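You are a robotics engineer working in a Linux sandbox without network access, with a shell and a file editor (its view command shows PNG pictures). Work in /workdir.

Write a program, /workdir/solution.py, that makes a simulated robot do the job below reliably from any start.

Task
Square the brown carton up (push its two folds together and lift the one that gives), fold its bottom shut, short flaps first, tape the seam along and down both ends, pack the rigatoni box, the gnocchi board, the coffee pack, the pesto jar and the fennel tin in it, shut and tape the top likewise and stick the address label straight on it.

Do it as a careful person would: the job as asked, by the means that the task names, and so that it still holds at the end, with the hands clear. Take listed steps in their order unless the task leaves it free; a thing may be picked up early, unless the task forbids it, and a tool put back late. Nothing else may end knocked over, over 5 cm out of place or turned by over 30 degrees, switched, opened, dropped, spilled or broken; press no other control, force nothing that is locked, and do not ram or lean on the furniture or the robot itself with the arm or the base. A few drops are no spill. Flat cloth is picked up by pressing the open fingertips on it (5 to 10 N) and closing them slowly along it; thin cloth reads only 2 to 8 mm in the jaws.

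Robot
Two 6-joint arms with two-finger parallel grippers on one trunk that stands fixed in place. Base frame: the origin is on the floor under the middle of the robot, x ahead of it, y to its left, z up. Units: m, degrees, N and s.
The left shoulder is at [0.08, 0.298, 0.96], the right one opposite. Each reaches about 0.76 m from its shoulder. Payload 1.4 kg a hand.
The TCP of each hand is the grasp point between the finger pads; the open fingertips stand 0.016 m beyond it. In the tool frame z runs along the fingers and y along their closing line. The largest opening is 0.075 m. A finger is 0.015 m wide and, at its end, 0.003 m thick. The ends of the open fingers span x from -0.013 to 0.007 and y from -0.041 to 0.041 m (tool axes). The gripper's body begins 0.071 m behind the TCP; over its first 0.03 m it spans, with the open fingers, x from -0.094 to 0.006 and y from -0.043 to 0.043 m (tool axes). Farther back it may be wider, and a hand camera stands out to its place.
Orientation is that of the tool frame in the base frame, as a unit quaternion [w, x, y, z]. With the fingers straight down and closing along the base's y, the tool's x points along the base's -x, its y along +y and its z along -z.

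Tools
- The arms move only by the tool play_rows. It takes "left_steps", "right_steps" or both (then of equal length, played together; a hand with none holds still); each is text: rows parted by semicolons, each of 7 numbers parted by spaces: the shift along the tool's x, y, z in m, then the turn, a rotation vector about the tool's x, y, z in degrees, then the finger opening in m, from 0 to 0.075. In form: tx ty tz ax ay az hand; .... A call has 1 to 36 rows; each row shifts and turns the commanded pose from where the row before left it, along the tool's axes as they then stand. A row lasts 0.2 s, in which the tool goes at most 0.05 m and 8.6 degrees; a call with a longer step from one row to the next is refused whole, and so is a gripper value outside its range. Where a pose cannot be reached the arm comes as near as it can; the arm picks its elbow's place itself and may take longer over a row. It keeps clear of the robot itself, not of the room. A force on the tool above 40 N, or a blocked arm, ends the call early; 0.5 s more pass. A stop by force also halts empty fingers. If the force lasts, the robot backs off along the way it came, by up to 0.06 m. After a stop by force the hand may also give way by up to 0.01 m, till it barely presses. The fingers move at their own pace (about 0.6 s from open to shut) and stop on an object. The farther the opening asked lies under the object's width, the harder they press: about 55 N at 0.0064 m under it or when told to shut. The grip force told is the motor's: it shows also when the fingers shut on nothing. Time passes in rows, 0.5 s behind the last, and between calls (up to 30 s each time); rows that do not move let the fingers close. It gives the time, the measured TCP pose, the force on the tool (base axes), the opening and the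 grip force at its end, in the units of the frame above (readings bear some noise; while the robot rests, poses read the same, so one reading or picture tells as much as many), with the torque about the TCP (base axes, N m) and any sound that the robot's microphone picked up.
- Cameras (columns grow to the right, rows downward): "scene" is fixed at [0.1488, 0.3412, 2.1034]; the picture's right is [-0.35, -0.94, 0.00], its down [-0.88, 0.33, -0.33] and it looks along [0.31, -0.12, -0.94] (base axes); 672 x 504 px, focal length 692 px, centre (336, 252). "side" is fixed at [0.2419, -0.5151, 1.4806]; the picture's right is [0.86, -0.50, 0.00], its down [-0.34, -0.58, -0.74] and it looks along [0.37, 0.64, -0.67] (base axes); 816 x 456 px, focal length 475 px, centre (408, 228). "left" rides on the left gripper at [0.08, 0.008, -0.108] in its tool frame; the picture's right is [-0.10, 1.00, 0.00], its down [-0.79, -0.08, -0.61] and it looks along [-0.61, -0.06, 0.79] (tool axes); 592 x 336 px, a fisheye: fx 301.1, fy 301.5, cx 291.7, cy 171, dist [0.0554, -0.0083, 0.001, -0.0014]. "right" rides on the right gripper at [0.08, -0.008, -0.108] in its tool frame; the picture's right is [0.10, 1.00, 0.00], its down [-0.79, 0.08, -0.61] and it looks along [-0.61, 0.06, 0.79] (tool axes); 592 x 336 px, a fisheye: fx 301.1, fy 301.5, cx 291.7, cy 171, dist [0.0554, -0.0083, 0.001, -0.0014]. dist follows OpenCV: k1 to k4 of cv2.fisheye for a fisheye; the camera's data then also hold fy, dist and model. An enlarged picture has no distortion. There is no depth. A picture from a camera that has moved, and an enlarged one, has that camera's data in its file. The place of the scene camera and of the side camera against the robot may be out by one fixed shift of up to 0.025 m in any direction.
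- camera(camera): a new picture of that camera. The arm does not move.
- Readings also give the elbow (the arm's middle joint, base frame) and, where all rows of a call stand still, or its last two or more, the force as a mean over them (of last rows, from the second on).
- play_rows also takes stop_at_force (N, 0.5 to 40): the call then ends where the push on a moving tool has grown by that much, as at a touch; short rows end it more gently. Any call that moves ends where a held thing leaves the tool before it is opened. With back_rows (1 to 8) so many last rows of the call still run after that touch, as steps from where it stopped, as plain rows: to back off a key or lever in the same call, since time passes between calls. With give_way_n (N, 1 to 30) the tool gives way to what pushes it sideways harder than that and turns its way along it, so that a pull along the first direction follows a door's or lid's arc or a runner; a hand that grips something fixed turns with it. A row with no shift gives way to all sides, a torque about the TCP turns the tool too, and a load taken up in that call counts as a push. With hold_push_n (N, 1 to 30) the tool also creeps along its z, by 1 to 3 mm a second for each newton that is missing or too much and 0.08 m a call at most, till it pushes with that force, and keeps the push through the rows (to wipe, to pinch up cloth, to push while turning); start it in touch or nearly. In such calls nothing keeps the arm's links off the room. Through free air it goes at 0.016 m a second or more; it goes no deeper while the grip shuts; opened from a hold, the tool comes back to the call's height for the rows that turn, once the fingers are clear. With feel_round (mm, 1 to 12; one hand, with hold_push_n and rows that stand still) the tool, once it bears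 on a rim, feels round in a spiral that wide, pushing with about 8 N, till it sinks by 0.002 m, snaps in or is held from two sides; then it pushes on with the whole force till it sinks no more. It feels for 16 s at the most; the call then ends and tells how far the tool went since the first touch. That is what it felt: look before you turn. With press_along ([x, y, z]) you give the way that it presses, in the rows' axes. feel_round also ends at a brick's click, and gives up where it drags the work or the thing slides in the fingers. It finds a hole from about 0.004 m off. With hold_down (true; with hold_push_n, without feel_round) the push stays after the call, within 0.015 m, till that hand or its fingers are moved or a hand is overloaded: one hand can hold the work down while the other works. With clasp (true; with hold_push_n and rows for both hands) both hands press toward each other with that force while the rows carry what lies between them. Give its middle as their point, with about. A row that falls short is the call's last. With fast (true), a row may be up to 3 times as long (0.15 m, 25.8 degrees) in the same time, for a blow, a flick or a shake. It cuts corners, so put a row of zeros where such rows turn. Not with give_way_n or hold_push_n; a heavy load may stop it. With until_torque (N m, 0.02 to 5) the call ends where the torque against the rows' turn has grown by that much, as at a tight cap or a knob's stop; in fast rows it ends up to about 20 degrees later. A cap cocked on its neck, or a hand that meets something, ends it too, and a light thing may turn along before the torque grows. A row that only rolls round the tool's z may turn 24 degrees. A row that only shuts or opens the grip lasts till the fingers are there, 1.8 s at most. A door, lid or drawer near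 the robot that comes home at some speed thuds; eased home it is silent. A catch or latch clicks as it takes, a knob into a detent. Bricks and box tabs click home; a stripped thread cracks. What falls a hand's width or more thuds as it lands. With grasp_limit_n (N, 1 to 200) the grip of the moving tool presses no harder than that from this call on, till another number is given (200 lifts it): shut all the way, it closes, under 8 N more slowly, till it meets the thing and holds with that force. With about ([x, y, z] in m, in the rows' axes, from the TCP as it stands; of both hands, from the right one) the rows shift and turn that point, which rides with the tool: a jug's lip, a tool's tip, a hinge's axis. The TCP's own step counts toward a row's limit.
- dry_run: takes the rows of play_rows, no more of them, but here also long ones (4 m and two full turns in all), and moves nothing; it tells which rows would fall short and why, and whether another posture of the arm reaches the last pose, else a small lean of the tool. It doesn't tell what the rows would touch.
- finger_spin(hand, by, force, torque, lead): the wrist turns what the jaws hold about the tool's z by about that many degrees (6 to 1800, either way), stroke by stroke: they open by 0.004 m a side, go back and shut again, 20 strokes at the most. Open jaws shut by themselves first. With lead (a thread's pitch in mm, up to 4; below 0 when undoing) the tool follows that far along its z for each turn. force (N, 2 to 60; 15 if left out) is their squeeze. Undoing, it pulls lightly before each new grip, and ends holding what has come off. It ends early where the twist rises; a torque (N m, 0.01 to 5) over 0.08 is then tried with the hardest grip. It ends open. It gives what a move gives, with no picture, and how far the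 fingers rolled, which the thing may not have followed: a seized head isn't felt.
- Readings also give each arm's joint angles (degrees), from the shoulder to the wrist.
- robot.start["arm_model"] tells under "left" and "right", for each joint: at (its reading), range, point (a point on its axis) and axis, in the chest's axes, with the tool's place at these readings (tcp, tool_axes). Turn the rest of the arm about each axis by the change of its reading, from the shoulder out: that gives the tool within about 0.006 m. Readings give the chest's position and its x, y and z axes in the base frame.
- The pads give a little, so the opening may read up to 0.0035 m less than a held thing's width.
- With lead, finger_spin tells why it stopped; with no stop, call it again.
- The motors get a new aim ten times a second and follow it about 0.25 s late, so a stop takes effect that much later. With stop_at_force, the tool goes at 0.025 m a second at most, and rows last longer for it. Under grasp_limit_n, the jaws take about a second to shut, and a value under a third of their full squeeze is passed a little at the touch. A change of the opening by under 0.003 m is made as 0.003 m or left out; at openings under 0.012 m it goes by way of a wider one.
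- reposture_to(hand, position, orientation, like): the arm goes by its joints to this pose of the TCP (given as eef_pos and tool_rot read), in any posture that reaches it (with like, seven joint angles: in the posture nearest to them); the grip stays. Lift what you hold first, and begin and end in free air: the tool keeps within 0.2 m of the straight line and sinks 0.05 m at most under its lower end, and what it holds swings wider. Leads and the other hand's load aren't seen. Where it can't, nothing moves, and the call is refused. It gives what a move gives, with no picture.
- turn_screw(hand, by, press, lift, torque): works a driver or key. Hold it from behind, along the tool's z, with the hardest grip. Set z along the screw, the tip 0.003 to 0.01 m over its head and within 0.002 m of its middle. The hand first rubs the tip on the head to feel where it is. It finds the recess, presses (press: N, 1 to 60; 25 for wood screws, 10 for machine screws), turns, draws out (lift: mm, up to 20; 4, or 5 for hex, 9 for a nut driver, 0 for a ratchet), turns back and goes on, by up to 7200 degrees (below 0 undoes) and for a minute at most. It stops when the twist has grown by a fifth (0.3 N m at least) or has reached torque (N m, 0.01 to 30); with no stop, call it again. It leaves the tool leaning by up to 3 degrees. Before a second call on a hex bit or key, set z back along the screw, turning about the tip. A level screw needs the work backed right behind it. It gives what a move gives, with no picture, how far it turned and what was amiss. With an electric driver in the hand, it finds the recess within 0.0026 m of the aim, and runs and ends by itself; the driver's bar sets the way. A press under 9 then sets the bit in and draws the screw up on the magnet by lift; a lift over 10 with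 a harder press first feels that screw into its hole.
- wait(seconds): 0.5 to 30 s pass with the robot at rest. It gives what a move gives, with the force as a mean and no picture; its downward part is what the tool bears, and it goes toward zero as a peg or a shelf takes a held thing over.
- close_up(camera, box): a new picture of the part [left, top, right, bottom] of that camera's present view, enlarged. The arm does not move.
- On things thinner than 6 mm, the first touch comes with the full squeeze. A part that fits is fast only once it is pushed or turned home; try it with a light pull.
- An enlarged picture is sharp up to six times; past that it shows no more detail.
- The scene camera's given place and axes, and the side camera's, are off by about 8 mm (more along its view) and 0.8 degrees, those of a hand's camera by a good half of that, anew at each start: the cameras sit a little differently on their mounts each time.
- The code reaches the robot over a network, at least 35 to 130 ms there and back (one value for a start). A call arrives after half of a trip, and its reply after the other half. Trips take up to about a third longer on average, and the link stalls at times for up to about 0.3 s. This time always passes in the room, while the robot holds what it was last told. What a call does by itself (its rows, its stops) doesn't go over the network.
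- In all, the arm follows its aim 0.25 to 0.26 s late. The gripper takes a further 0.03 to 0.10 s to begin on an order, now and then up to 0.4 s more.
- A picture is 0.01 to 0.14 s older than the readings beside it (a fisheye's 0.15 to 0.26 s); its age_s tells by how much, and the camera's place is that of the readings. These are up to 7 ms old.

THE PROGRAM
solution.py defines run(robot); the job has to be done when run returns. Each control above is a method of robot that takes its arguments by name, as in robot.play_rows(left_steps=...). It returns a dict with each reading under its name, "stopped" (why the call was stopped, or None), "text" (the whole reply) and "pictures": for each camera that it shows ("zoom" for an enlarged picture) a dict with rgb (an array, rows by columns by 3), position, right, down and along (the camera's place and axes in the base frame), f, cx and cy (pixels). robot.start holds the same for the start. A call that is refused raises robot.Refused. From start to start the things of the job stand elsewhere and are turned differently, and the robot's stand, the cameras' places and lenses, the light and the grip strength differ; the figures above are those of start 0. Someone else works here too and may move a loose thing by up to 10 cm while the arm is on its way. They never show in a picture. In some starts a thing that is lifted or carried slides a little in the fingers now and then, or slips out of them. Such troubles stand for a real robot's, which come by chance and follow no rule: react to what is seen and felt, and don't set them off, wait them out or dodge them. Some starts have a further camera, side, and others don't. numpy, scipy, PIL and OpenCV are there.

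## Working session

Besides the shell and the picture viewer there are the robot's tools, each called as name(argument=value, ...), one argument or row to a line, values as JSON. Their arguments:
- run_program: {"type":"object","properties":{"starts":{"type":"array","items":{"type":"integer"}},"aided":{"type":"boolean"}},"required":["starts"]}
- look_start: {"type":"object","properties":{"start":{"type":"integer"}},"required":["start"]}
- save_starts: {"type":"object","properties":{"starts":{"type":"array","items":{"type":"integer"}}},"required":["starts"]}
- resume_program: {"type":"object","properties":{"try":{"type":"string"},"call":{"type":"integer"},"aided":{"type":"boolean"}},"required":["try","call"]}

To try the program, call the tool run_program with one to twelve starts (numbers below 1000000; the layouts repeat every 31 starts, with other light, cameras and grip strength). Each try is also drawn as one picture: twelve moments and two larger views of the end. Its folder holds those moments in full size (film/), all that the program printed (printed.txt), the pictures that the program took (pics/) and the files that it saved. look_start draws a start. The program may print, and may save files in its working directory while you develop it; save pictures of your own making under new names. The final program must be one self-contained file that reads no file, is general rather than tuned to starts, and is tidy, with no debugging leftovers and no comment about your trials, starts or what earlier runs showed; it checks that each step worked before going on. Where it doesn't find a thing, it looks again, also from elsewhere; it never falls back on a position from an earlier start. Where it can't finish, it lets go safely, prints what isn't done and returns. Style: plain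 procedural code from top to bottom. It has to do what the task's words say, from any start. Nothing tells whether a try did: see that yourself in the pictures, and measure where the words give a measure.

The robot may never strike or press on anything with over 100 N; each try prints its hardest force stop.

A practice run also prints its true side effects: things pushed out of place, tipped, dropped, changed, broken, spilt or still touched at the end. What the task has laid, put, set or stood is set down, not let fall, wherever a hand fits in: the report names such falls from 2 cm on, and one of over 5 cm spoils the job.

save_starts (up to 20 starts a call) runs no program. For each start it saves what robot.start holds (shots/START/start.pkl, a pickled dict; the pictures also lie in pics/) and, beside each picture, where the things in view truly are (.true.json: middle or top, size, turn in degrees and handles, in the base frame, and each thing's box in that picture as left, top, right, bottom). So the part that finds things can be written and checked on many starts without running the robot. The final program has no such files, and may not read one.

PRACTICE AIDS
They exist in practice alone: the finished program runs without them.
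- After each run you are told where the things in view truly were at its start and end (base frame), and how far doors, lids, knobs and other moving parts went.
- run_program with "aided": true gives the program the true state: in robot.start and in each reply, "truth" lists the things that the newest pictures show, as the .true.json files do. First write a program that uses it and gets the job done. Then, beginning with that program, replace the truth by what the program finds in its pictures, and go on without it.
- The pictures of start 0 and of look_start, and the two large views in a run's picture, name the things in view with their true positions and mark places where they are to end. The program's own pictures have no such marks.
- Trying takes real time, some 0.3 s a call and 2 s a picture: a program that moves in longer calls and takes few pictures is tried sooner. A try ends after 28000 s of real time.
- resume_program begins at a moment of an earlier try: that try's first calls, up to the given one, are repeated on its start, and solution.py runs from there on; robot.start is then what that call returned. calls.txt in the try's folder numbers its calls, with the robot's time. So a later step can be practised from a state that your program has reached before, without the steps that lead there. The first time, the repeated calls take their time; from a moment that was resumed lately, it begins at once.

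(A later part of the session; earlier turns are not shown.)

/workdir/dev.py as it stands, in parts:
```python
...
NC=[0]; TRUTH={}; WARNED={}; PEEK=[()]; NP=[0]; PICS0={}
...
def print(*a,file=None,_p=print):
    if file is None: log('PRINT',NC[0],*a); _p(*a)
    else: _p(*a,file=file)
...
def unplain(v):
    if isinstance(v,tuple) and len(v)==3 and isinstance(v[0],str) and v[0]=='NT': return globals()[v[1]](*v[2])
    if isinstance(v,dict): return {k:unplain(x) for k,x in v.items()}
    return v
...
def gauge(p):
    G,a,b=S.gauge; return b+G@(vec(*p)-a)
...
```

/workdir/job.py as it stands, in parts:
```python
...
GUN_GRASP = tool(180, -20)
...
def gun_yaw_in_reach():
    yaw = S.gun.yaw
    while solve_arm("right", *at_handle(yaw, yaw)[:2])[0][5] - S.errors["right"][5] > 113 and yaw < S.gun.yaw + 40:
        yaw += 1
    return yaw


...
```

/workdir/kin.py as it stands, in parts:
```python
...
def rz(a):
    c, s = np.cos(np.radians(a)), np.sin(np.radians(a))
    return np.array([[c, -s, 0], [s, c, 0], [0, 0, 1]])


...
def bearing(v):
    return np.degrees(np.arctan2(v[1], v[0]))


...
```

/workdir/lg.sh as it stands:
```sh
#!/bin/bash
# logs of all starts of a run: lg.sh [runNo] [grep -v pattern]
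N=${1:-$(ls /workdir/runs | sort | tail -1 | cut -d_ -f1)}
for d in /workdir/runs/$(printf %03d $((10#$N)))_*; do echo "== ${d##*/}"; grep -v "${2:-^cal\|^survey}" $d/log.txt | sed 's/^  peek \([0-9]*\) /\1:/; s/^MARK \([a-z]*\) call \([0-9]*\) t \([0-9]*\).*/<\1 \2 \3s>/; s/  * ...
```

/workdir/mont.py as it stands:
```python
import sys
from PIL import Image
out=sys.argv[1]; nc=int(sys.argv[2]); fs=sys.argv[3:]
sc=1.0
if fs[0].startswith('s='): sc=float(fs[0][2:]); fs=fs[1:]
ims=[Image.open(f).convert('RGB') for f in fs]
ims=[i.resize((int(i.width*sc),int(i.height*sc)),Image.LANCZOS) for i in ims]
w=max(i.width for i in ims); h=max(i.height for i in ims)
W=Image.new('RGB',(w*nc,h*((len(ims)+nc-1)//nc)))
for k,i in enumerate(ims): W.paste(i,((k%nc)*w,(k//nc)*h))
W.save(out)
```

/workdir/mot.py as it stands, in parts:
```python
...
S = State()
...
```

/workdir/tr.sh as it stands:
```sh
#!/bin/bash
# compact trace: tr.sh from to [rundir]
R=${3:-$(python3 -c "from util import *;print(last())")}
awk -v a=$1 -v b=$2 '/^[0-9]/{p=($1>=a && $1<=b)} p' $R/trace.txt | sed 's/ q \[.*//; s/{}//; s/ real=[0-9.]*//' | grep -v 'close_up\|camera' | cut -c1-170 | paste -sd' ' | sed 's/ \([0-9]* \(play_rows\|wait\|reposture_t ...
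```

```bash
cd /workdir && ./lg.sh 54 | grep -a 'flipped' | sed 's/.*<flipped/</' | cut -c1-3000; ls runs/054_start28/*.png | xargs -n1 basename | paste -sd' '; ls runs/054_start3/*.png | xargs -n1 basename | paste -sd' '; ls runs/054_start12/*.png | xargs -n1 basename | paste -sd' '
```

```text
< 256 487s>; goods rig 1.65 e[-4 4] 2 gno 1.72 e[-3 2] 1 cof 1.59 e[-1 4] 0 pes 1.75 e[-5 2] 15 fen 1.56 e[-4 3] -86 []; again [-0 2] 0.2 0.90; plan pes 0; spot [0.375 0.06 ] -20; hover l [15 0 0 0] pes 1.70 e[-8 6] 15 [-3 4]; w 0.050; goods rig 1.64 e[-4 4] 2 gno 1.71 e[-3 2] 1 cof 1.60 e[-0 4] 0 pes 1.86 e[-1 4] 39 fen 1.56 e[-4 2] -86 []; again [-0 2] 0.2 0.90; hover r [35 0 0 0] pes 1.61 e[5 -2] 39 [5 -6]; w 0.050; in pes True 0 [-1 -1 -2]; 283:slot bbf=90 fbf=90 lbf=90 rbf=90; goods rig 1.64 e[-4 3] 2 gno 1.72 e[-3 2] 1 cof 1.60 e[-0 4] 0 fen 1.55 e[-4 3] -86 []; again [-0 2] 0.2 0.90; plan fen 0; spot [0.375 0.06 ] -20; hover l [30 0 0 0] fen 1.32 e[-7 5] -86 [3 2]; w 0.052; goods rig 1.63 e[-3 4] 2 gno 1.71 e[-4 2] 1 cof 1.61 e[-1 3] 0 fen 1.73 e[-1 3] 32 []; again [-0 2] 0.2 0.90; hover r [35 0 0 0] fen 1.04 e[3 -1] 32 [4 -5]; w 0.052; in fen False 0 [1 0 -1]; 312:slot bbf=90 fbf=90 lbf=90 rbf=90; goods rig 1.64 e[-4 4] 2 gno 1.72 e[-3 2] 1 cof 1.60 e[-1 3] 0 []; again [-0 2] 0.2 0.90; plan cof 0; spot [0.375 0.06 ] -20; hover l [30 0 0 0] cof 1.65 e[0 4] 0 [-0 1]; w 0.050; goods rig 1.64 e[-4 3] 2 gno 1.71 e[-4 2] 1 cof 1.40 e[-0 2] -1 []; again [-0 2] 0.1 0.90; hover r [0 0.02 0 0 ] cof 1.22 e[0 -3] 1 [-2 4]; w 0.050; in cof True 0 [1 1 -2]; 341:slot bbf=90 fbf=90 lbf=90 rbf=90 rw=90; goods rig 1.62 e[-3 3] 2 gno 1.72 e[-3 2] 1 []; again [-0 2] 0.2 0.90; plan gno 0; spot [0.375 0.06 ] -20; hover l [15 0 0 0] gno 1.52 e[-4 4] 1 [-2 0]; w 0.052; goods rig 1.64 e[-4 3] 2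 gno 1.69 e[-0 2] 1 []; again [-0 2] 0.2 0.90; hover r [0 0.02 0 0 ] gno 1.37 e[-1 -2] 1 [-1 4]; w 0.052; in gno False 0 [1 -0 -0]; 370:slot bbf=90 fbf=90 lbf=90 rbf=90 rw=90; goods rig 1.64 e[-4 4] 2 []; again [-0 2] 0.2 0.90; plan rig 0; spot [0.375 0.06 ] -20; hover l [15 0 0 -20] rig 1.58 e[-3 7] 0 [3 -1]; w 0.059; goods rig 1.70 e[-0 1] 0 []; again [-0 2] 0.2 0.90; hover r [0 0.02 0 0 ] rig 1.25 e[0 -3] 0 [-1 3]; w 0.051; in rig False 0.016 [1 -1 -2]; 399:slot bbf=90 fbf=90 lbf=90 rbf=90 rw=90; <packed 402 781s>
< 225 428s>; goods rig 1.72 e[4 1] -1 gno 1.66 e[1 -1] -0 cof 1.65 e[4 -1] -1 pes 1.75 e[1 0] 52 fen 1.61 e[0 -1] 5 []; again [3 3] 0.4 0.88; plan rig 0; spot [0.38 0.062] -20; hover l [15 0 0 0] rig 1.46 e[-0 -1] -1 [-2 5]; w 0.051; goods rig 1.51 e[2 5] -0 gno 1.68 e[2 -2] -0 cof 1.64 e[4 -1] -1 pes 1.76 e[1 0] 52 fen 1.59 e[0 -1] 5 []; again [3 3] 0.3 0.88; hover r [0 0.02 0 0 ] rig 1.20 e[4 0] -0 [3 -4]; w 0.052; !! 253 stopped in row 6 (right hand): the held thing left the tool; the commanded pose is now the measured one; 254:STOP bbf=90 fbf=90 lbf=90; PRINT 254 Stopped: stopped in row 6 (right hand): the held thing left the tool; the commanded pose is now the measured one; !! 255 left hand out of reach, approached as far as the arm can: row 9 (row 9: joint 4 at its end (1 is at the should; 256:STOP bbf=90 fbf=90 lbf=90; !! 258 left hand out of reach, approached as far as the arm can: row 8 (row 8: joint 4 at its end (1 is at the should; 259:STOP bbf=90 fbf=90 lbf=90
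c203_0.png c205_1.png film.png p201_down.png p282_slot.png p311_slot.png p340_slot.png p369_slot.png p398_slot.png p437_STOP.png tape0_l.png tape0_r.png tape0_s.png
c175_0.png film.png p173_down.png p253_STOP.png p255_STOP.png p258_STOP.png tape0_l.png tape0_r.png tape0_s.png
c178_0.png c180_1.png c182_2.png c184_3.png c186_4.png film.png p176_down.png p188_STOP.png
```

View /workdir/runs/054_start28/film.png

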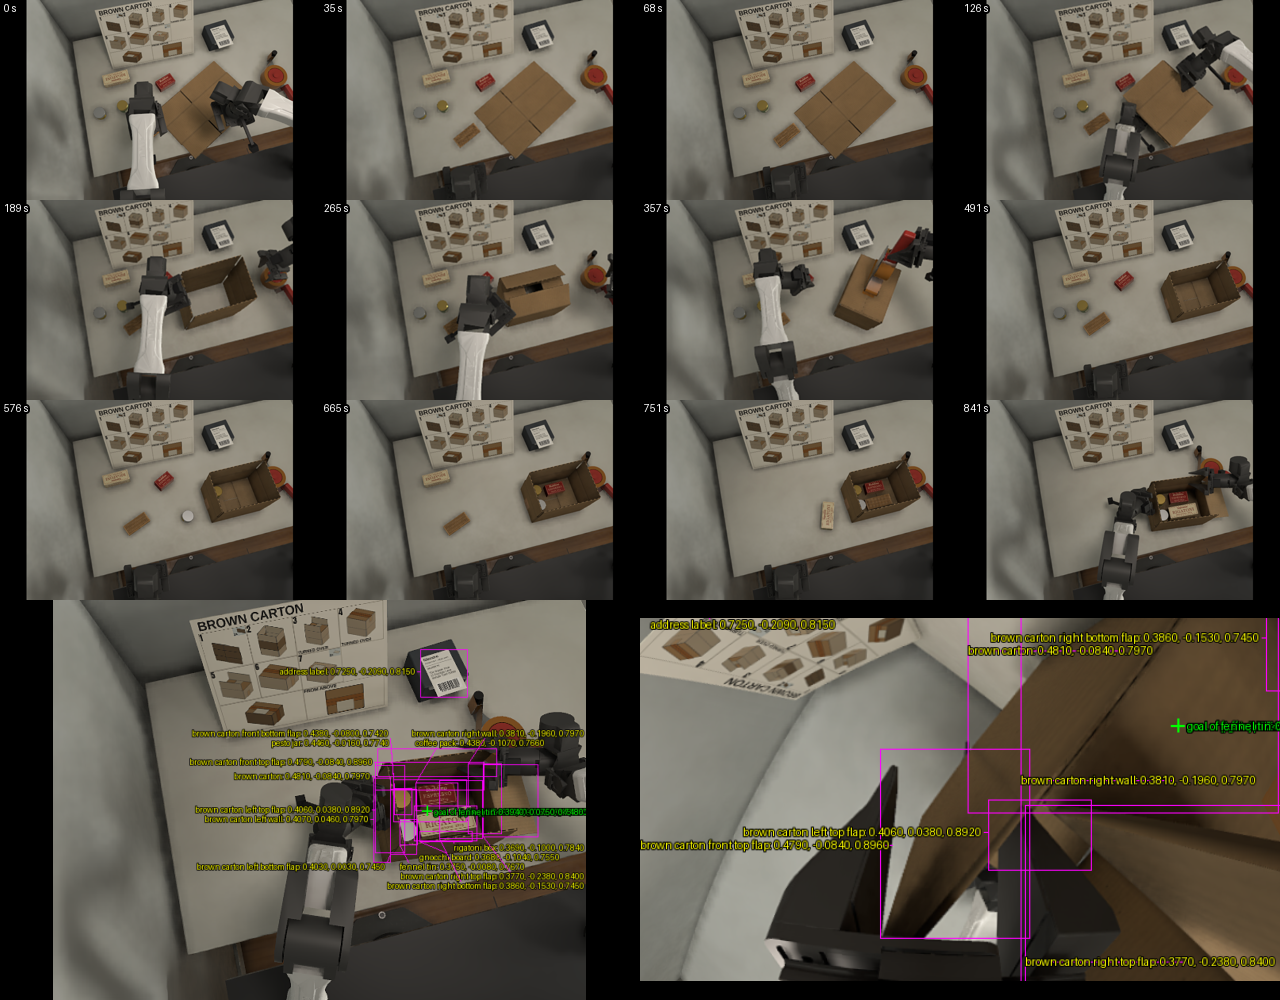

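```bash
cd /workdir && R=runs/054_start; python3 mont.py v/m.png 3 s=0.72 ${R}28/p201_down.png ${R}28/c203_0.png ${R}28/c205_1.png ${R}28/tape0_l.png ${R}28/tape0_r.png ${R}28/tape0_s.png ${R}3/c175_0.png ${R}3/tape0_l.png ${R}3/tape0_r.png ${R}3/tape0_s.png ${R}12/c182_2.png ${R}12/c186_4.png
```

```text
(no output)
```

View /workdir/v/m.png

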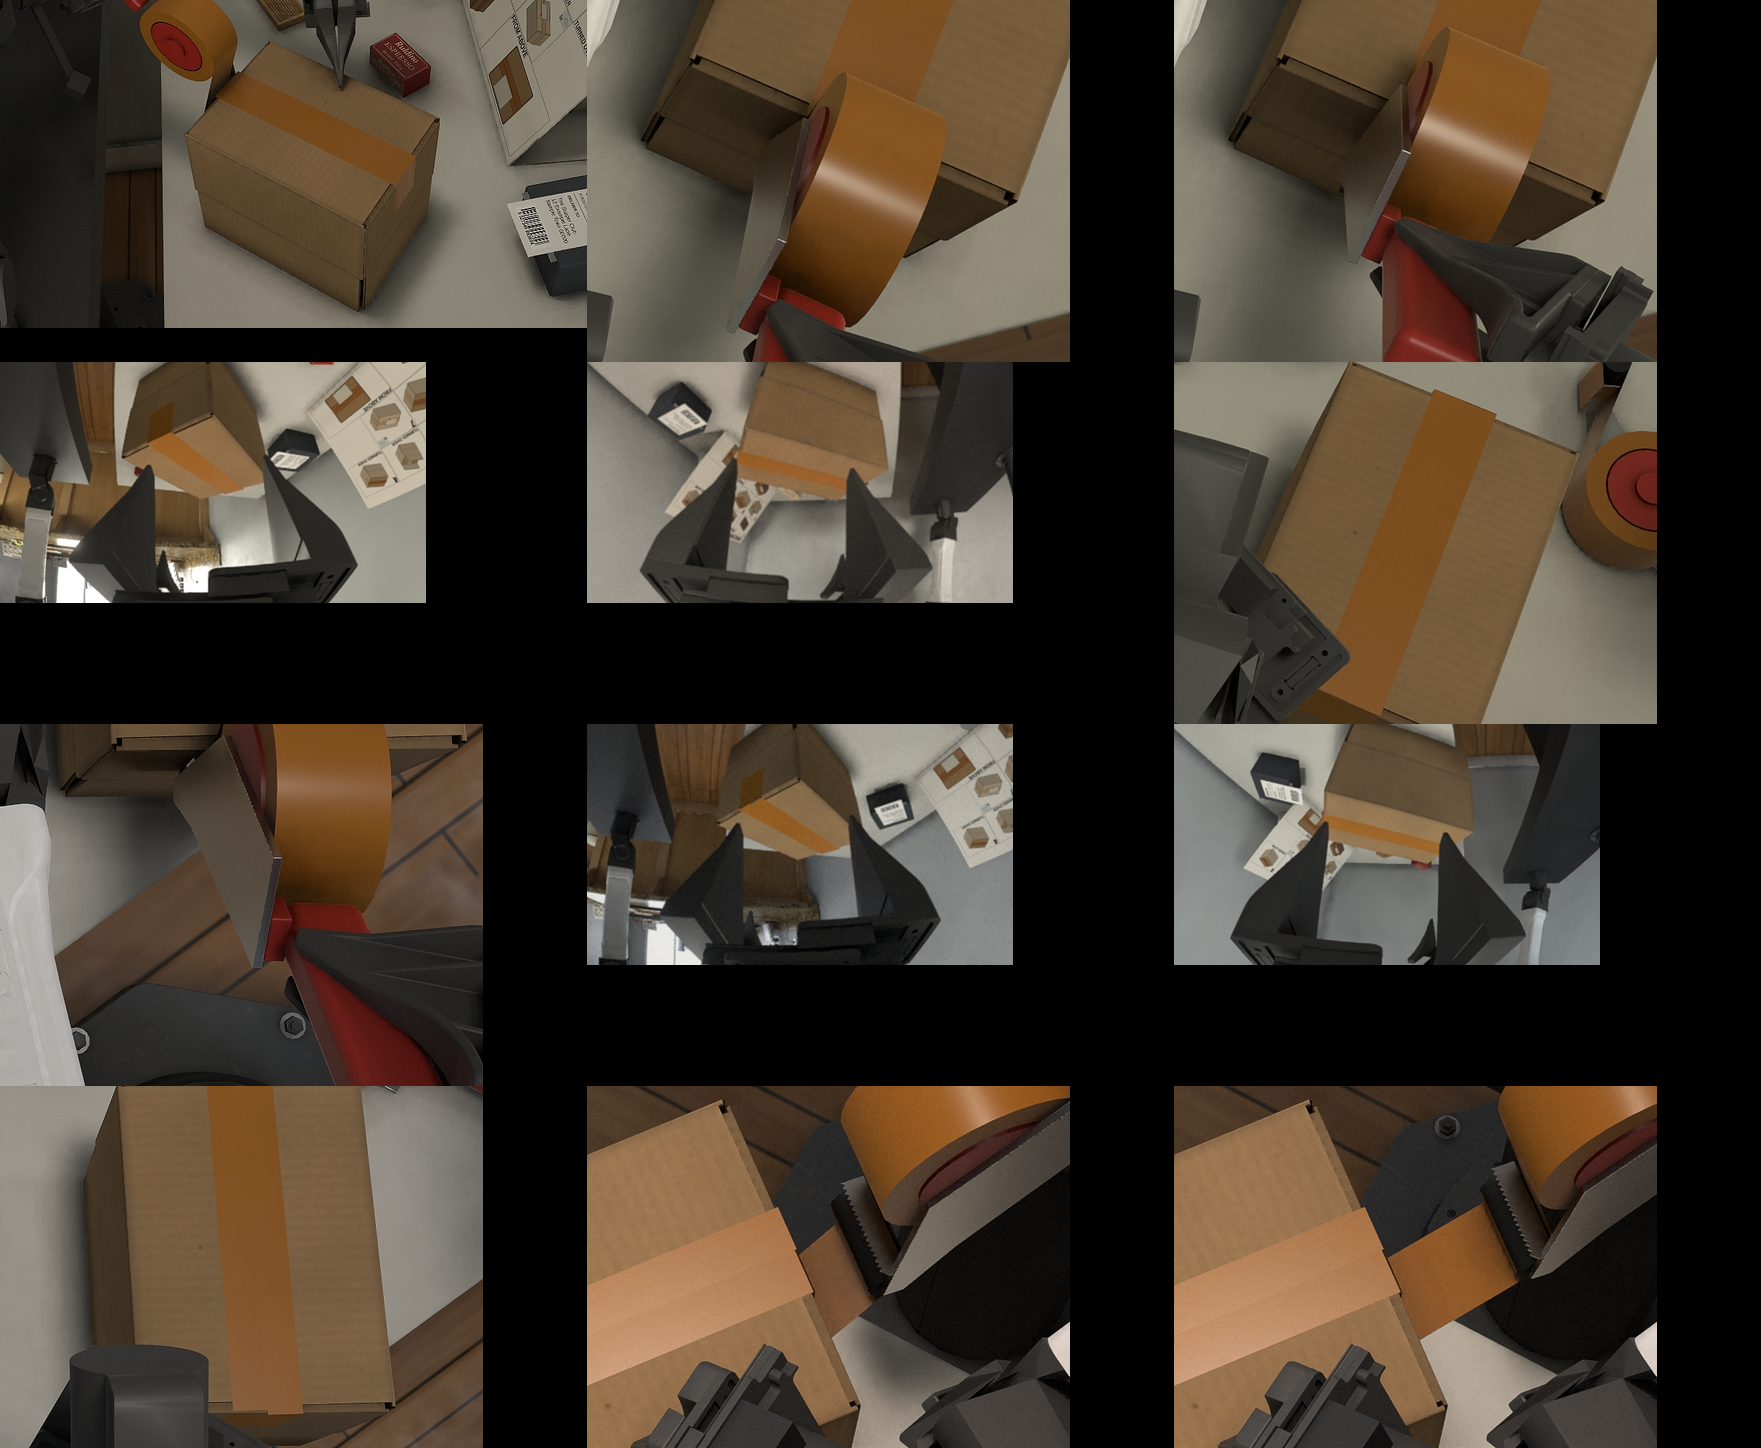

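```bash
cd /workdir && R=runs/054_start; ls ${R}7/film | tail -3; ./tr.sh 147 164 ${R}7; echo; ./tr.sh 143 160 ${R}3; python3 mont.py v/m.png 2 s=0.9 $(ls ${R}7/film/* | tail -2) $(ls ${R}9/film/* | tail -2)
```

```text
09_228s.png
10_271s.png
11_310s.png
148 t=277.2 r cmd [0.372 -0.523 0.919] err [1 -1 1] rot [0 -0 0] F [-6 5 -2] w 0.0744
150 t=281.8 r cmd [0.375 -0.546 0.89 ] err [-1 -0 -0] rot [-0 0 1] F [-1 4 -1] w 0.0704
151 t=283.9 r cmd [0.375 -0.546 0.75 ] err [-0 -1 1] rot [-0 0 1] F [-1 0 3] w 0.0704
152 t=286.5 {'grasp_limit_n': 200} r cmd [0.379 -0.555 0.75 ] err [-0 -2 1] rot [-0 0 -0] F [-2 3 1] w 0.0219
153 t=288.3 r cmd [0.579 -0.538 0.819] err [1 -0 -1] rot [0 0 -0] F [0 -1 -8] w 0.0219
154 t=290.4 r cmd [0.579 -0.538 1.009] err [2 -3 -1] rot [0 0 -1] F [1 2 -6] w 0.0219
155 t=292.2 l cmd [0.357 -0.063 1.037] err [-0 1 -0] rot [1 0 -0] F [-4 6 -4] w 0.0698
156 t=293.2 l cmd [0.357 -0.063 0.997] err [1 -0 -2] rot [1 0 -0] F [4 -4 2] w 0.0698
157 t=296.4 l cmd [0.357 -0.063 0.94 ] err [-2 3 -4] rot [0 1 -0] ff [0 0 -20] F [-3 3 22] w 0.0442
158 t=304.3 r cmd [0.49 -0.177 0.986] err [-8 3 0] rot [1 2 0] F [5 -1 1] w 0.0219
159 t=305.3 r cmd [0.49 -0.177 0.963] err [-8 3 -2] rot [1 2 -0] F [7 -0 -0] w 0.0219
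160 t=306.3 r cmd [0.49 -0.177 0.958] err [-8 2 -1] rot [1 2 -0] F [5 0 0] w 0.0219
161 t=307.4 r cmd [0.49 -0.177 0.953] err [-7 1 -1] rot [1 2 -0] F [6 -1 -0] w 0.0219
162 t=308.4 r cmd [0.49 -0.177 0.948] err [-7 2 -1] rot [1 2 -0] F [6 -0 -1] w 0.0219
163 t=309.4 r cmd [0.49 -0.177 0.943] err [-7 1 -1] rot [0 2 -0] F [5 0 -0] w 0.0219
164 t=310.4 r cmd [0.49 -0.177 0.938] err [-3 3 2] rot [1 1 -0] F [6 -0 2] w 0.0219  ['heard: rip']

143 t=263.7 r cmd [0.693 -0.386 1.009] err [3 -1 1] rot [0 -0 -0] F [-8 5 -8] w 0.0218
144 t=265.7 l cmd [0.354 -0.064 1.037] err [-1 2 0] rot [0 0 -0] F [0 -2 2] w 0.0700
145 t=266.7 l cmd [0.354 -0.064 0.997] err [-1 2 -1] rot [0 0 -0] F [3 -6 2] w 0.0700
146 t=270.1 l cmd [0.354 -0.064 0.94 ] err [-6 2 -3] rot [-0 1 -1] ff [0 0 -20] F [-3 4 21] w 0.0444
147 t=277.7 r cmd [0.491 -0.173 0.986] err [-3 -1 -3] rot [0 2 0] F [8 -1 2] w 0.0218
148 t=278.8 r cmd [0.491 -0.173 0.963] err [-5 -1 -3] rot [0 2 0] F [6 -0 0] w 0.0218
149 t=279.8 r cmd [0.491 -0.173 0.958] err [-4 -1 -2] rot [0 2 0] F [8 -0 1] w 0.0218
150 t=280.8 r cmd [0.491 -0.173 0.953] err [-3 -0 -1] rot [1 1 0] F [4 -1 -0] w 0.0218
151 t=281.7 r cmd [0.491 -0.173 0.948] err [1 2 3] rot [1 0 1] F [5 -1 3] w 0.0218  ['heard: rip']
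152 t=285.1 r cmd [0.541 -0.213 0.879] err [-3 -0 -4] rot [0 1 -0] F [9 -2 -1] w 0.0218  ['heard: snap']
153 t=287.7 r cmd [0.525 -0.2 0.879] err [-3 6 3] rot [1 1 0] ff [-6 5 0] F [8 -4 -3] w 0.0218
154 t=288.7 r cmd [0.52 -0.196 0.887] err [1 3 0] rot [1 1 0] ff [-7 4 -0] F [4 -5 -7] w 0.0218  ['heard: rip']
155 t=290.1 r cmd [0.519 -0.195 0.912] err [0 3 1] rot [1 0 0] ff [-8 3 1] F [1 -4 -8] w 0.0218  ['heard: rip']
156 t=291.2 r cmd [0.518 -0.194 0.929] err [0 2 1] rot [1 0 0] ff [-8 3 1] F [-5 -3 -10] w 0.0218  ['heard: rip']
157 t=294.4 r cmd [0.504 -0.183 0.953] err [-19 10 1] rot [2 4 1] ff [-2 1 0] F [9 -2 0] w 0.0218
158 t=295.4 r cmd [0.502 -0.181 0.951] err [-10 5 -0] rot [1 2 0] ff [1 1 -8] F [-2 0 -1] w 0.0218  ['heard: rip']
159 t=296.4 r cmd [0.483 -0.167 0.951] err [9 -5 -0] rot [-1 -1 -0] ff [2 1 -8] F [6 -2 7] w 0.0218
160 t=298.0 r cmd [0.444 -0.136 0.95 ] err [20 -9 -0] rot [-1 -3 0] ff [1 1 -8] F [4 -2 4] w 0.0218  ['heard: rip']
```

View /workdir/v/m.png

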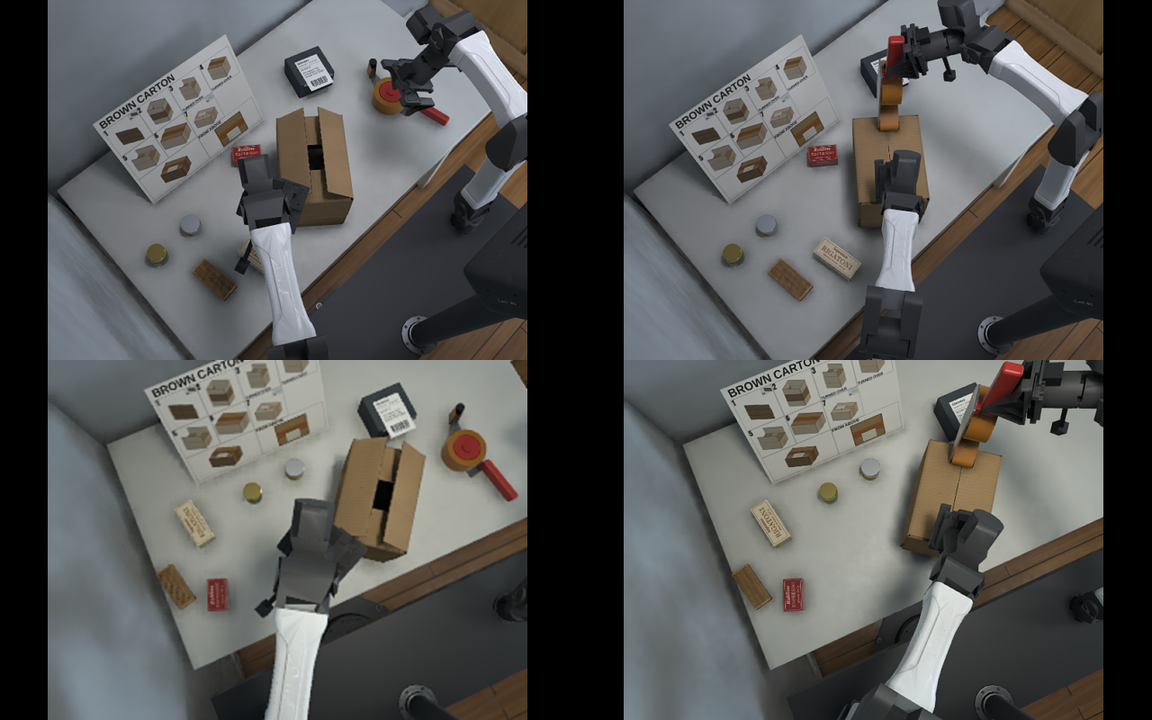

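```bash
cd /workdir && cat > ana.py <<'E'
import pickle,sys,glob,numpy as np
src=''.join(open(f).read() for f in ['kin.py','mot.py','see.py','plan.py','job.py','pack.py'])+open('dev.py').read()
exec(src)
def states(d):
    f=open(d+'/states.pkl','rb'); L=[]
    while True:
        try: L.append(pickle.load(f))
        except EOFError: return L
def load(st):
    n,d,p,t=st; S.__dict__.update(unplain(d)); TRUTH.clear(); TRUTH.update(t); NC[0]=n
E
cat > a1.py <<'E'
exec(open('ana.py').read())
for n in (3,7,9,12,28):
    d='runs/054_start%d'%n; g=pickle.load(open(d+'/mark_gun0.pkl','rb')); load(g); t=TRUTH['red tape gun']
    c=gauge(t['centre']); G=rz(t['yaw']+bearing(S.gauge[0]@X))
    print(n,'call',t['call'],g[0],'hub',S.gun.p,'yaw %.1f true %.1f held %.1f'%(S.gun.yaw,t['yaw']+bearing(S.gauge[0]@X),gun_yaw_in_reach()),'hub-mid',(S.gun.p-c)@G*1000, 'score %.2f'%S.gun.score)
    seen=set()
    for st in states(d):
        load(st); t=TRUTH.get('red tape gun')
        if t and t['call']>g[0] and t['call'] not in seen and t['centre'][2]>0.85 and len(seen)<2:
            seen.add(t['call']); w=S.cmd['right']; print('    ',t['call'],st[0],(gauge(t['centre'])-w.p)@w.R@GUN_GRASP.T*1000)
E
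python3 a1.py; for n in 0 5 14 9; do echo == $n; ./tr.sh 51 58 runs/054_start$n; done
```

```text
3 call 143 143 hub [ 0.573 -0.406  0.792] yaw 10.0 true 39.4 held 39.0 hub-mid [  32.05     6.524 -216.   ] score 1.40
     144 144 [61.993 17.27   2.   ]
     145 145 [61.993 17.27   2.   ]
7 call 154 154 hub [ 0.461 -0.508  0.792] yaw 9.0 true 14.2 held 15.0 hub-mid [  52.735    6.598 -214.   ] score 1.31
     155 155 [41.173 18.177 -0.   ]
     156 156 [41.173 18.177 -0.   ]
9 call 149 149 hub [ 0.475 -0.446  0.792] yaw 11.0 true 24.8 held 25.0 hub-mid [  51.537    1.081 -216.   ] score 1.31
     150 150 [42.035 22.151  3.   ]
     151 151 [42.035 22.151  3.   ]
12 call 143 143 hub [ 0.536 -0.496  0.792] yaw 11.0 true 24.4 held 24.0 hub-mid [  49.374    5.939 -219.   ] score 1.43
     144 144 [44.665 17.745  5.   ]
     145 145 [44.665 17.745  5.   ]
28 call 169 169 hub [ 0.467 -0.395  0.792] yaw 12.0 true 26.0 held 28.0 hub-mid [  51.876    7.227 -217.   ] score 1.30
     170 170 [41.902 18.599  3.   ]
     171 171 [41.902 18.599  3.   ]
== 0
51 t=74.3 l cmd [0.509 0.186 0.841] err [1 1 2] rot [0 -0 -0] F [-10 0 -2] w 0.0000 r cmd [0.507 -0.25 0.843] err [1 1 1] rot [0 -1 0] F [-10 -0 -1] w 0.0000
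52 t=76.3 l cmd [0.509 0.186 0.745] err [2 -1 3] rot [-0 -0 -0] F [-1 -1 2] w 0.0000 r cmd [0.507 -0.25 0.743] err [-2 2 1] rot [0 -0 0] F [-5 -1 1] w 0.0000
53 t=77.5 l cmd [0.509 0.184 0.741] err [2 2 -2] rot [1 -0 -0] ff [0 0 -8] F [3 0 6] w 0.0000
54 t=81.1 l cmd [0.509 0.182 0.741] err [-1 -11 -0] rot [-3 0 -0] ff [-0 -30 -10] F [-4 23 2] w 0.0000 r cmd [0.507 -0.241 0.75 ] err [-3 17 -0] rot [4 1 -0] ff [0 30 -0] F [-2 -24 -1] w 0.0000
55 t=82.7 l cmd [0.509 0.182 0.741] err [-1 -11 -0] rot [-3 0 -0] ff [-0 -30 -10] F [-4 23 3] w 0.0000 r cmd [0.507 -0.24 0.764] err [-5 16 -1] rot [5 2 -1] ff [0 30 -2] F [5 -24 -0] w 0.0000
56 t=87.5 l cmd [0.509 0.182 0.741] err [2 10 -1] rot [2 -0 -1] ff [-0 -6 -1] F [7 9 2] w 0.0000 r cmd [0.51 -0.121 0.897] err [-21 -54 11] rot [-11 0 2] ff [0 7 -4] F [6 -18 10] w 0.0000
57 t=91.9 l cmd [0.509 0.19 0.861] err [2 1 -1] rot [0 0 0] F [7 -1 -1] w 0.0000 r cmd [0.507 -0.243 0.945] err [-1 1 -4] rot [1 -9 -0] F [9 0 2] w 0.0000
58 t=95.1 l cmd [0.36 0.185 0.942] err [0 0 -0] rot [0 0 0] F [4 0 0] w 0.0748 r cmd [0.36 -0.235 0.942] err [-1 -0 -0] rot [-0 0 -0] F [3 0 2] w 0.0745
== 5
51 t=74.3 l cmd [0.379 0.09 0.841] err [1 1 0] rot [0 -1 -0] F [-5 2 0] w 0.0000 r cmd [0.446 -0.34 0.843] err [-0 0 0] rot [0 -0 -0] F [-6 1 -0] w 0.0000
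52 t=76.3 l cmd [0.379 0.09 0.745] err [1 1 2] rot [0 -0 -0] F [-0 0 2] w 0.0000 r cmd [0.446 -0.34 0.743] err [0 1 2] rot [0 -0 -0] F [-1 1 2] w 0.0000
53 t=77.2 l cmd [0.379 0.089 0.741] err [-1 8 -4] rot [2 0 -0] ff [0 0 -8] F [-5 2 5] w 0.0000
54 t=80.8 l cmd [0.379 0.087 0.741] err [-5 -3 -0] rot [-0 1 0] ff [5 -30 -10] F [-5 21 -2] w 0.0000 r cmd [0.444 -0.331 0.75 ] err [0 22 -3] rot [6 -0 -0] ff [-5 30 -0] F [6 -20 -0] w 0.0000
55 t=82.4 l cmd [0.379 0.087 0.741] err [-5 -2 -0] rot [-0 1 0] ff [5 -30 -10] F [-5 21 -3] w 0.0000 r cmd [0.444 -0.331 0.764] err [-0 22 -3] rot [6 0 -0] ff [-5 30 -2] F [7 -19 -2] w 0.0000
56 t=87.4 l cmd [0.379 0.087 0.741] err [-9 14 -2] rot [3 2 -1] ff [1 -6 -1] F [1 9 1] w 0.0000 r cmd [0.429 -0.213 0.897] err [-2 -50 17] rot [-13 1 3] ff [-1 7 -4] F [0 -24 9] w 0.0000
57 t=91.8 l cmd [0.378 0.094 0.861] err [0 2 -3] rot [0 -0 -0] F [0 -0 -3] w 0.0000 r cmd [0.445 -0.333 0.945] err [0 -0 1] rot [-0 -0 -0] F [-7 1 -2] w 0.0000
58 t=94.9 l cmd [0.341 0.092 0.942] err [-0 1 -1] rot [0 0 0] F [4 -1 0] w 0.0750 r cmd [0.341 -0.328 0.942] err [-0 0 0] rot [-0 0 -0] F [1 0 1] w 0.0749
== 14
51 t=72.0 l cmd [0.456 0.169 0.841] err [1 2 -1] rot [0 -1 0] F [-5 0 -0] w 0.0000 r cmd [0.496 -0.265 0.843] err [0 1 -1] rot [0 -0 0] F [-9 -1 0] w 0.0000
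52 t=74.0 l cmd [0.456 0.169 0.745] err [-1 2 -0] rot [0 -0 0] F [2 -0 0] w 0.0000 r cmd [0.496 -0.265 0.743] err [-0 1 2] rot [0 -0 0] F [-0 1 2] w 0.0000
53 t=75.0 l cmd [0.456 0.167 0.741] err [-2 6 -3] rot [1 0 -0] ff [0 0 -8] F [-4 1 7] w 0.0000
54 t=78.6 l cmd [0.456 0.165 0.741] err [-2 -5 -1] rot [-1 0 -0] ff [3 -30 -10] F [-7 22 1] w 0.0000 r cmd [0.495 -0.256 0.75 ] err [-3 20 -0] rot [5 1 -0] ff [-3 30 -0] F [1 -22 -2] w 0.0000
55 t=80.2 l cmd [0.456 0.165 0.741] err [-2 -6 -1] rot [-1 0 -0] ff [3 -30 -10] F [-4 23 0] w 0.0000 r cmd [0.495 -0.255 0.764] err [-3 20 -2] rot [5 1 -0] ff [-3 30 -2] F [10 -20 -1] w 0.0000
56 t=85.0 l cmd [0.456 0.165 0.741] err [-3 12 -2] rot [3 1 -1] ff [1 -6 -1] F [-4 11 2] w 0.0000 r cmd [0.487 -0.137 0.897] err [-10 -52 15] rot [-12 2 2] ff [-1 7 -4] F [-3 -24 7] w 0.0000
57 t=89.5 l cmd [0.456 0.173 0.861] err [-1 2 -3] rot [0 0 0] F [1 0 -3] w 0.0000 r cmd [0.496 -0.258 0.945] err [3 -2 -3] rot [-0 -2 -0] F [0 0 -2] w 0.0000
58 t=92.7 l cmd [0.36 0.169 0.942] err [-1 1 -2] rot [0 0 1] F [3 0 1] w 0.0748 r cmd [0.36 -0.251 0.942] err [-0 -0 -1] rot [-0 0 -0] F [4 1 1] w 0.0751
== 9
51 t=76.2 l cmd [0.405 0.087 0.841] err [0 4 -1] rot [0 -0 -0] F [-6 2 1] w 0.0000 r cmd [0.404 -0.349 0.843] err [2 -1 1] rot [-0 -0 0] F [-7 2 -0] w 0.0000
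52 t=78.1 l cmd [0.405 0.087 0.745] err [1 3 -0] rot [0 -0 -0] F [-4 1 1] w 0.0000 r cmd [0.404 -0.349 0.743] err [-0 -0 2] rot [0 0 0] F [-1 0 2] w 0.0000
53 t=79.1 l cmd [0.405 0.085 0.741] err [-1 7 -3] rot [1 -0 -0] ff [0 0 -8] F [-0 2 9] w 0.0000
54 t=82.7 l cmd [0.405 0.083 0.741] err [-2 -5 -0] rot [-1 1 -0] ff [-0 -30 -10] F [6 19 3] w 0.0000 r cmd [0.404 -0.34 0.75 ] err [-0 18 -1] rot [5 -0 -0] ff [0 30 -0] F [3 -22 -2] w 0.0000
55 t=84.4 l cmd [0.405 0.083 0.741] err [-2 -5 -0] rot [-1 1 -0] ff [-0 -30 -10] F [6 21 1] w 0.0000 r cmd [0.404 -0.339 0.764] err [-1 19 -1] rot [5 -0 0] ff [0 30 -2] F [-0 -22 -0] w 0.0000
56 t=89.3 l cmd [0.405 0.083 0.741] err [-3 2 -1] rot [1 1 -0] ff [-0 -6 -1] F [-4 8 -0] w 0.0000 r cmd [0.407 -0.221 0.897] err [-1 0 3] rot [0 0 1] ff [0 7 -4] F [2 -6 10] w 0.0000
57 t=93.8 l cmd [0.405 0.091 0.861] err [0 1 -2] rot [0 0 1] F [-1 0 -2] w 0.0000 r cmd [0.404 -0.342 0.945] err [-0 -0 -2] rot [-0 0 -1] F [-2 0 -2] w 0.0000
58 t=97.0 l cmd [0.334 0.086 0.942] err [-1 -0 -2] rot [0 0 0] F [3 -2 1] w 0.0744 r cmd [0.334 -0.334 0.942] err [-1 0 1] rot [0 0 -0] F [1 1 1] w 0.0751
```

```bash
cd /workdir && for d in runs/*; do l=$(grep -a -m1 -B1 'MARK crease' $d/log.txt 2>/dev/null | head -1 | grep -ao 'rw=[0-9]*'); [ -n "$l" ] && echo -n "${d##*/}:$l "; done; echo; grep -a -i 'crease\|eight\|push' runs/02*/log.txt runs/03*/log.txt runs/04*/log.txt | grep -a peek | sed 's/runs.//; s/.log.txt: *peek//' | cut -c1-70 | paste -sd';' | cut -c1-2500; for n in 3 7 12 28; do echo == $n; ./tr.sh 51 64 runs/054_start$n | grep -a -A2 -m1 ' -[23][0-9] -10\]' | cut -c1-200; done
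```

```text
051_start14:rw=18 051_start18:rw=18 051_start28:rw=19 051_start3:rw=18 051_start9:rw=18 052_start14:rw=19 052_start18:rw=19 052_start28:rw=19 052_start9:rw=20 054_start0:rw=2 054_start12:rw=18 054_start14:rw=2 054_start28:rw=19 054_start3:rw=19 054_start5:rw=2 054_start7:rw=20 054_start9:rw=19 
049_start0 55 push rw=5;049_start14 55 push rw=4;049_start18 57 push rw=2;049_start28 63 push rw=2;049_start3 55 push rw=5;049_start9 55 push rw=5
== 3
54 t=77.1 l cmd [0.505 0.112 0.741] err [-2 -8 -2] rot [-2 0 -0] ff [-5 -30 -10] F [-4 25 4] w 0.0000 r cmd [0.434 -0.305 0.75 ] err [1 20 1] rot [6 0 -0] ff [5 30 -0] F [2 -22 -2] w 0.0000
55 t=78.7 l cmd [0.505 0.112 0.741] err [-2 -8 -1] rot [-2 0 -0] ff [-5 -30 -10] F [-4 25 4] w 0.0000 r cmd [0.434 -0.304 0.764] err [-2 22 1] rot [7 1 -1] ff [5 30 -2] F [0 -21 -0] w 0.0000
56 t=83.7 l cmd [0.505 0.112 0.741] err [0 1 -1] rot [-0 -0 -0] ff [-1 -6 -1] F [9 4 -1] w 0.0000 r cmd [0.456 -0.188 0.897] err [-7 1 3] rot [1 1 0] ff [1 7 -4] F [-6 -8 6] w 0.0000
== 7
54 t=84.5 l cmd [0.43 -0.003 0.741] err [-3 -7 -0] rot [-2 1 -0] ff [-6 -29 -10] F [13 17 1] w 0.0000 r cmd [0.343 -0.416 0.75 ] err [2 14 -1] rot [4 -1 0] ff [6 29 -0] F [-5 -24 -1] w 0.0000
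55 t=86.1 l cmd [0.43 -0.003 0.741] err [-3 -7 -0] rot [-2 1 -0] ff [-6 -29 -10] F [13 17 1] w 0.0000 r cmd [0.343 -0.416 0.764] err [2 16 -1] rot [4 -1 0] ff [6 29 -2] F [-4 -22 -1] w 0.0000
56 t=91.4 l cmd [0.43 -0.003 0.741] err [-1 2 -1] rot [0 0 -0] ff [-1 -6 -1] F [0 6 -1] w 0.0000 r cmd [0.37 -0.3 0.897] err [1 3 2] rot [1 -0 1] ff [1 7 -4] F [-4 -6 7] w 0.0000
== 12
54 t=77.2 l cmd [0.411 0.03 0.741] err [-7 -2 -1] rot [-0 2 0] ff [3 -30 -10] F [3 18 -2] w 0.0000 r cmd [0.458 -0.39 0.75 ] err [3 24 -5] rot [6 -1 -0] ff [-3 30 -0] F [3 -20 -2] w 0.0000
55 t=78.8 l cmd [0.411 0.03 0.741] err [-7 -2 -1] rot [-0 2 0] ff [3 -30 -10] F [2 17 -3] w 0.0000 r cmd [0.458 -0.389 0.764] err [2 24 -5] rot [7 -1 -0] ff [-3 30 -2] F [4 -19 -2] w 0.0000
56 t=83.6 l cmd [0.411 0.03 0.741] err [-7 5 -3] rot [1 1 0] ff [1 -6 -1] F [-0 5 -3] w 0.0000 r cmd [0.448 -0.271 0.897] err [-0 -1 -1] rot [0 -0 1] ff [-1 7 -4] F [1 -6 7] w 0.0000
== 28
62 t=96.4 l cmd [0.309 0.148 0.741] err [-1 -1 1] rot [0 1 0] ff [14 -27 -10] F [-13 19 -1] w 0.0000 r cmd [0.501 -0.229 0.75 ] err [-5 22 -4] rot [6 1 -0] ff [-14 27 -0] F [14 -18 -1] w 0.0000
63 t=98.0 l cmd [0.309 0.148 0.741] err [-3 -1 1] rot [0 1 0] ff [14 -27 -10] F [-14 20 -0] w 0.0000 r cmd [0.501 -0.228 0.764] err [-5 23 -4] rot [6 1 -0] ff [-14 27 -2] F [16 -17 0] w 0.0000
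64 t=103.3 l cmd [0.309 0.148 0.741] err [-8 5 -2] rot [2 2 0] ff [3 -6 -1] F [-2 6 -3] w 0.0000 r cmd [0.449 -0.121 0.897] err [-3 2 0] rot [1 1 1] ff [-3 6 -4] F [0 -7 7] w 0.0000
```

```bash
cd /workdir && ls runs/049_start0 | grep -v png | paste -sd' '; for f in job_v2.py job_v3.py; do sed -n '/^def at_left_fold/,/^def round_right/p;/^def break_creases/,/peek(.eight/p' $f > /tmp/$f.txt; done; sed -n '/^def at_left_fold/,/^def round_right/p;/^def break_creases/,/peek(.eight/p' job.py > /tmp/now.txt; diff /tmp/job_v2.py.txt /tmp/now.txt; echo ----; diff /tmp/job_v3.py.txt /tmp/now.txt; for r in 049_start0 049_start14 051_start14 052_start14; do echo == $r; ./tr.sh 51 60 runs/$r | grep -a ' -[23][0-9] -\?[0-9]*\] F' | cut -c1-200; grep -a 'peek' runs/$r/log.txt | head -3 | paste -sd' '; done
```

```text
calls.txt film loc_064.pkl loc_076.pkl log.txt mark_square.pkl mark_survey.pkl p054_push.pkl p058_over.pkl p068_hang.pkl pics printed.txt solution.py states.pkl trace.txt
0a1,30
> def at_left_fold(base, angle, newtons, off=0.0, up=0.0):
>     """The shut left fingers on the table against the lower fold. The base is the middle of the wall that lies there."""
>     down = min(newtons, ramp(angle, [10, 30, 45], [10, 2, 0]))
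>     return tip(on(base, 0, 0.127 + off, up + ramp(angle, [35, 60], [0.001, 0.006])),
>                base.F @ rx(-ramp(angle, [65, 95], [17, 32])) @ DOWN, 0, base.F @ vec(0, -newtons, -down))
> 
> 
> def toward_left_fold(base, angle):
>     return base.F @ unit(vec(0, 0.24 + 0.17 * cos(angle), -0.17 * sin(angle)))
> 
> 
> def at_right_fold(base, angle, newtons, lift=0.006, off=0.0, up=0.0):
>     """The side of the shut right fingers against the fold that rises; they push toward the other fold."""
>     R = base.F @ ry(-min(12, angle / 5)) @ rx(ramp(angle, [20, 80], [0, -15])) @ DOWN
>     depth = ramp(angle, [0, 35, 90], [0.006 - lift, 0.012, 0.016])
>     fold = on(base, 0, -0.12 - 0.173 * cos(angle) - 0.003 * sin(angle) - off, 0.003 + 0.173 * sin(angle) + up)
>     return tip(fold + R @ vec(0, -0.003 - 0.16 * depth, depth), R, 0, newtons * toward_left_fold(base, angle))
> 
> 
> def round_right_fold(base, angle, newtons=0.0, down=0.0, off=0.0, back=0.0):
> def break_creases(base, newtons):
>     """Pushes the two folds together and lifts the right one, till the walls have their first bend."""
>     travel({"left": at_left_fold(base, 2, 0, 0.004, 0.1), "right": at_right_fold(base, 2, 0, 0, 0.008, 0.1)})
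>     play({"left": [at_left_fold(base, 2, 0, 0.004, 0.004)], "right": [at_right_fold(base, 2, 0, 0, 0.008)]}, step=0.02, rest=1)
>     play({"left": [at_left_fold(base, 2, 0, 0.002)._replace(push=-8 * Z)]}, step=0.006)
>     play({"left": [at_left_fold(base, 2, part * newtons) for part in (0.3, 0.6, 1)],
>           "right": [at_right_fold(base, 2, part * newtons, lift) for part, lift in ((0.3, 0), (0.6, 0.002), (1, 0.008))]}, step=0.008, rest=1)
>     peek('push')
>     play(both([{"left": at_left_fold(base, angle, newtons), "right": at_right_fold(base, angle, newtons)} for angle in (4, 6, 8)]), step=0.005)
>     peek('eight')
----
== 049_start0
54 t=80.5 l cmd [0.508 0.183 0.741] err [-3 -11 0] rot [-3 1 -0] ff [-0 -28 -4] F [6 20 1] w 0.0000 r cmd [0.507 -0.239 0.752] err [-4 14 0] rot [4 1 -0] ff [0 28 -0] F [-1 -22 -0] w 0.0000
  peek 55 push rw=5   peek 59 over rw=125   peek 69 hang rw=30
== 049_start14
54 t=78.0 l cmd [0.456 0.165 0.741] err [-4 -9 1] rot [-2 1 0] ff [3 -28 -4] F [-4 20 -1] w 0.0000 r cmd [0.496 -0.255 0.752] err [-3 14 -3] rot [4 1 -0] ff [-3 28 -0] F [3 -20 -1] w 0.0000
  peek 55 push rw=4   peek 59 over rw=41
== 051_start14
54 t=77.8 l cmd [0.457 0.164 0.741] err [-1 -6 -1] rot [-2 0 0] ff [3 -30 -10] F [2 21 2] w 0.0000 r cmd [0.495 -0.257 0.75 ] err [-3 19 1] rot [5 1 -0] ff [-3 30 -0] F [-2 -24 0] w 0.0000
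56 t=79.6 l cmd [0.457 0.164 0.741] err [-1 -6 -1] rot [-2 0 0] ff [3 -30 -10] F [3 21 2] w 0.0000 r cmd [0.495 -0.256 0.764] err [-3 19 -1] rot [6 1 -0] ff [-3 30 -2] F [10 -20 0] w 0.0000
  peek 55 push rw=2   peek 57 eight rw=8   peek 59 eighty rw=68
== 052_start14
54 t=77.9 l cmd [0.457 0.165 0.741] err [-3 -7 -0] rot [-2 0 -0] ff [3 -30 -10] F [-5 23 1] w 0.0000 r cmd [0.495 -0.257 0.75 ] err [-2 19 0] rot [5 1 -0] ff [-3 30 -0] F [7 -22 -1] w 0.0000
56 t=79.8 l cmd [0.457 0.165 0.741] err [-3 -7 -0] rot [-2 0 -0] ff [3 -30 -10] F [-3 21 -1] w 0.0000 r cmd [0.495 -0.256 0.764] err [-4 20 -1] rot [5 2 -0] ff [-3 30 -2] F [-1 -22 0] w 0.0000
  peek 55 push rw=4   peek 58 eighty rw=70   peek 66 cage rw=19
```

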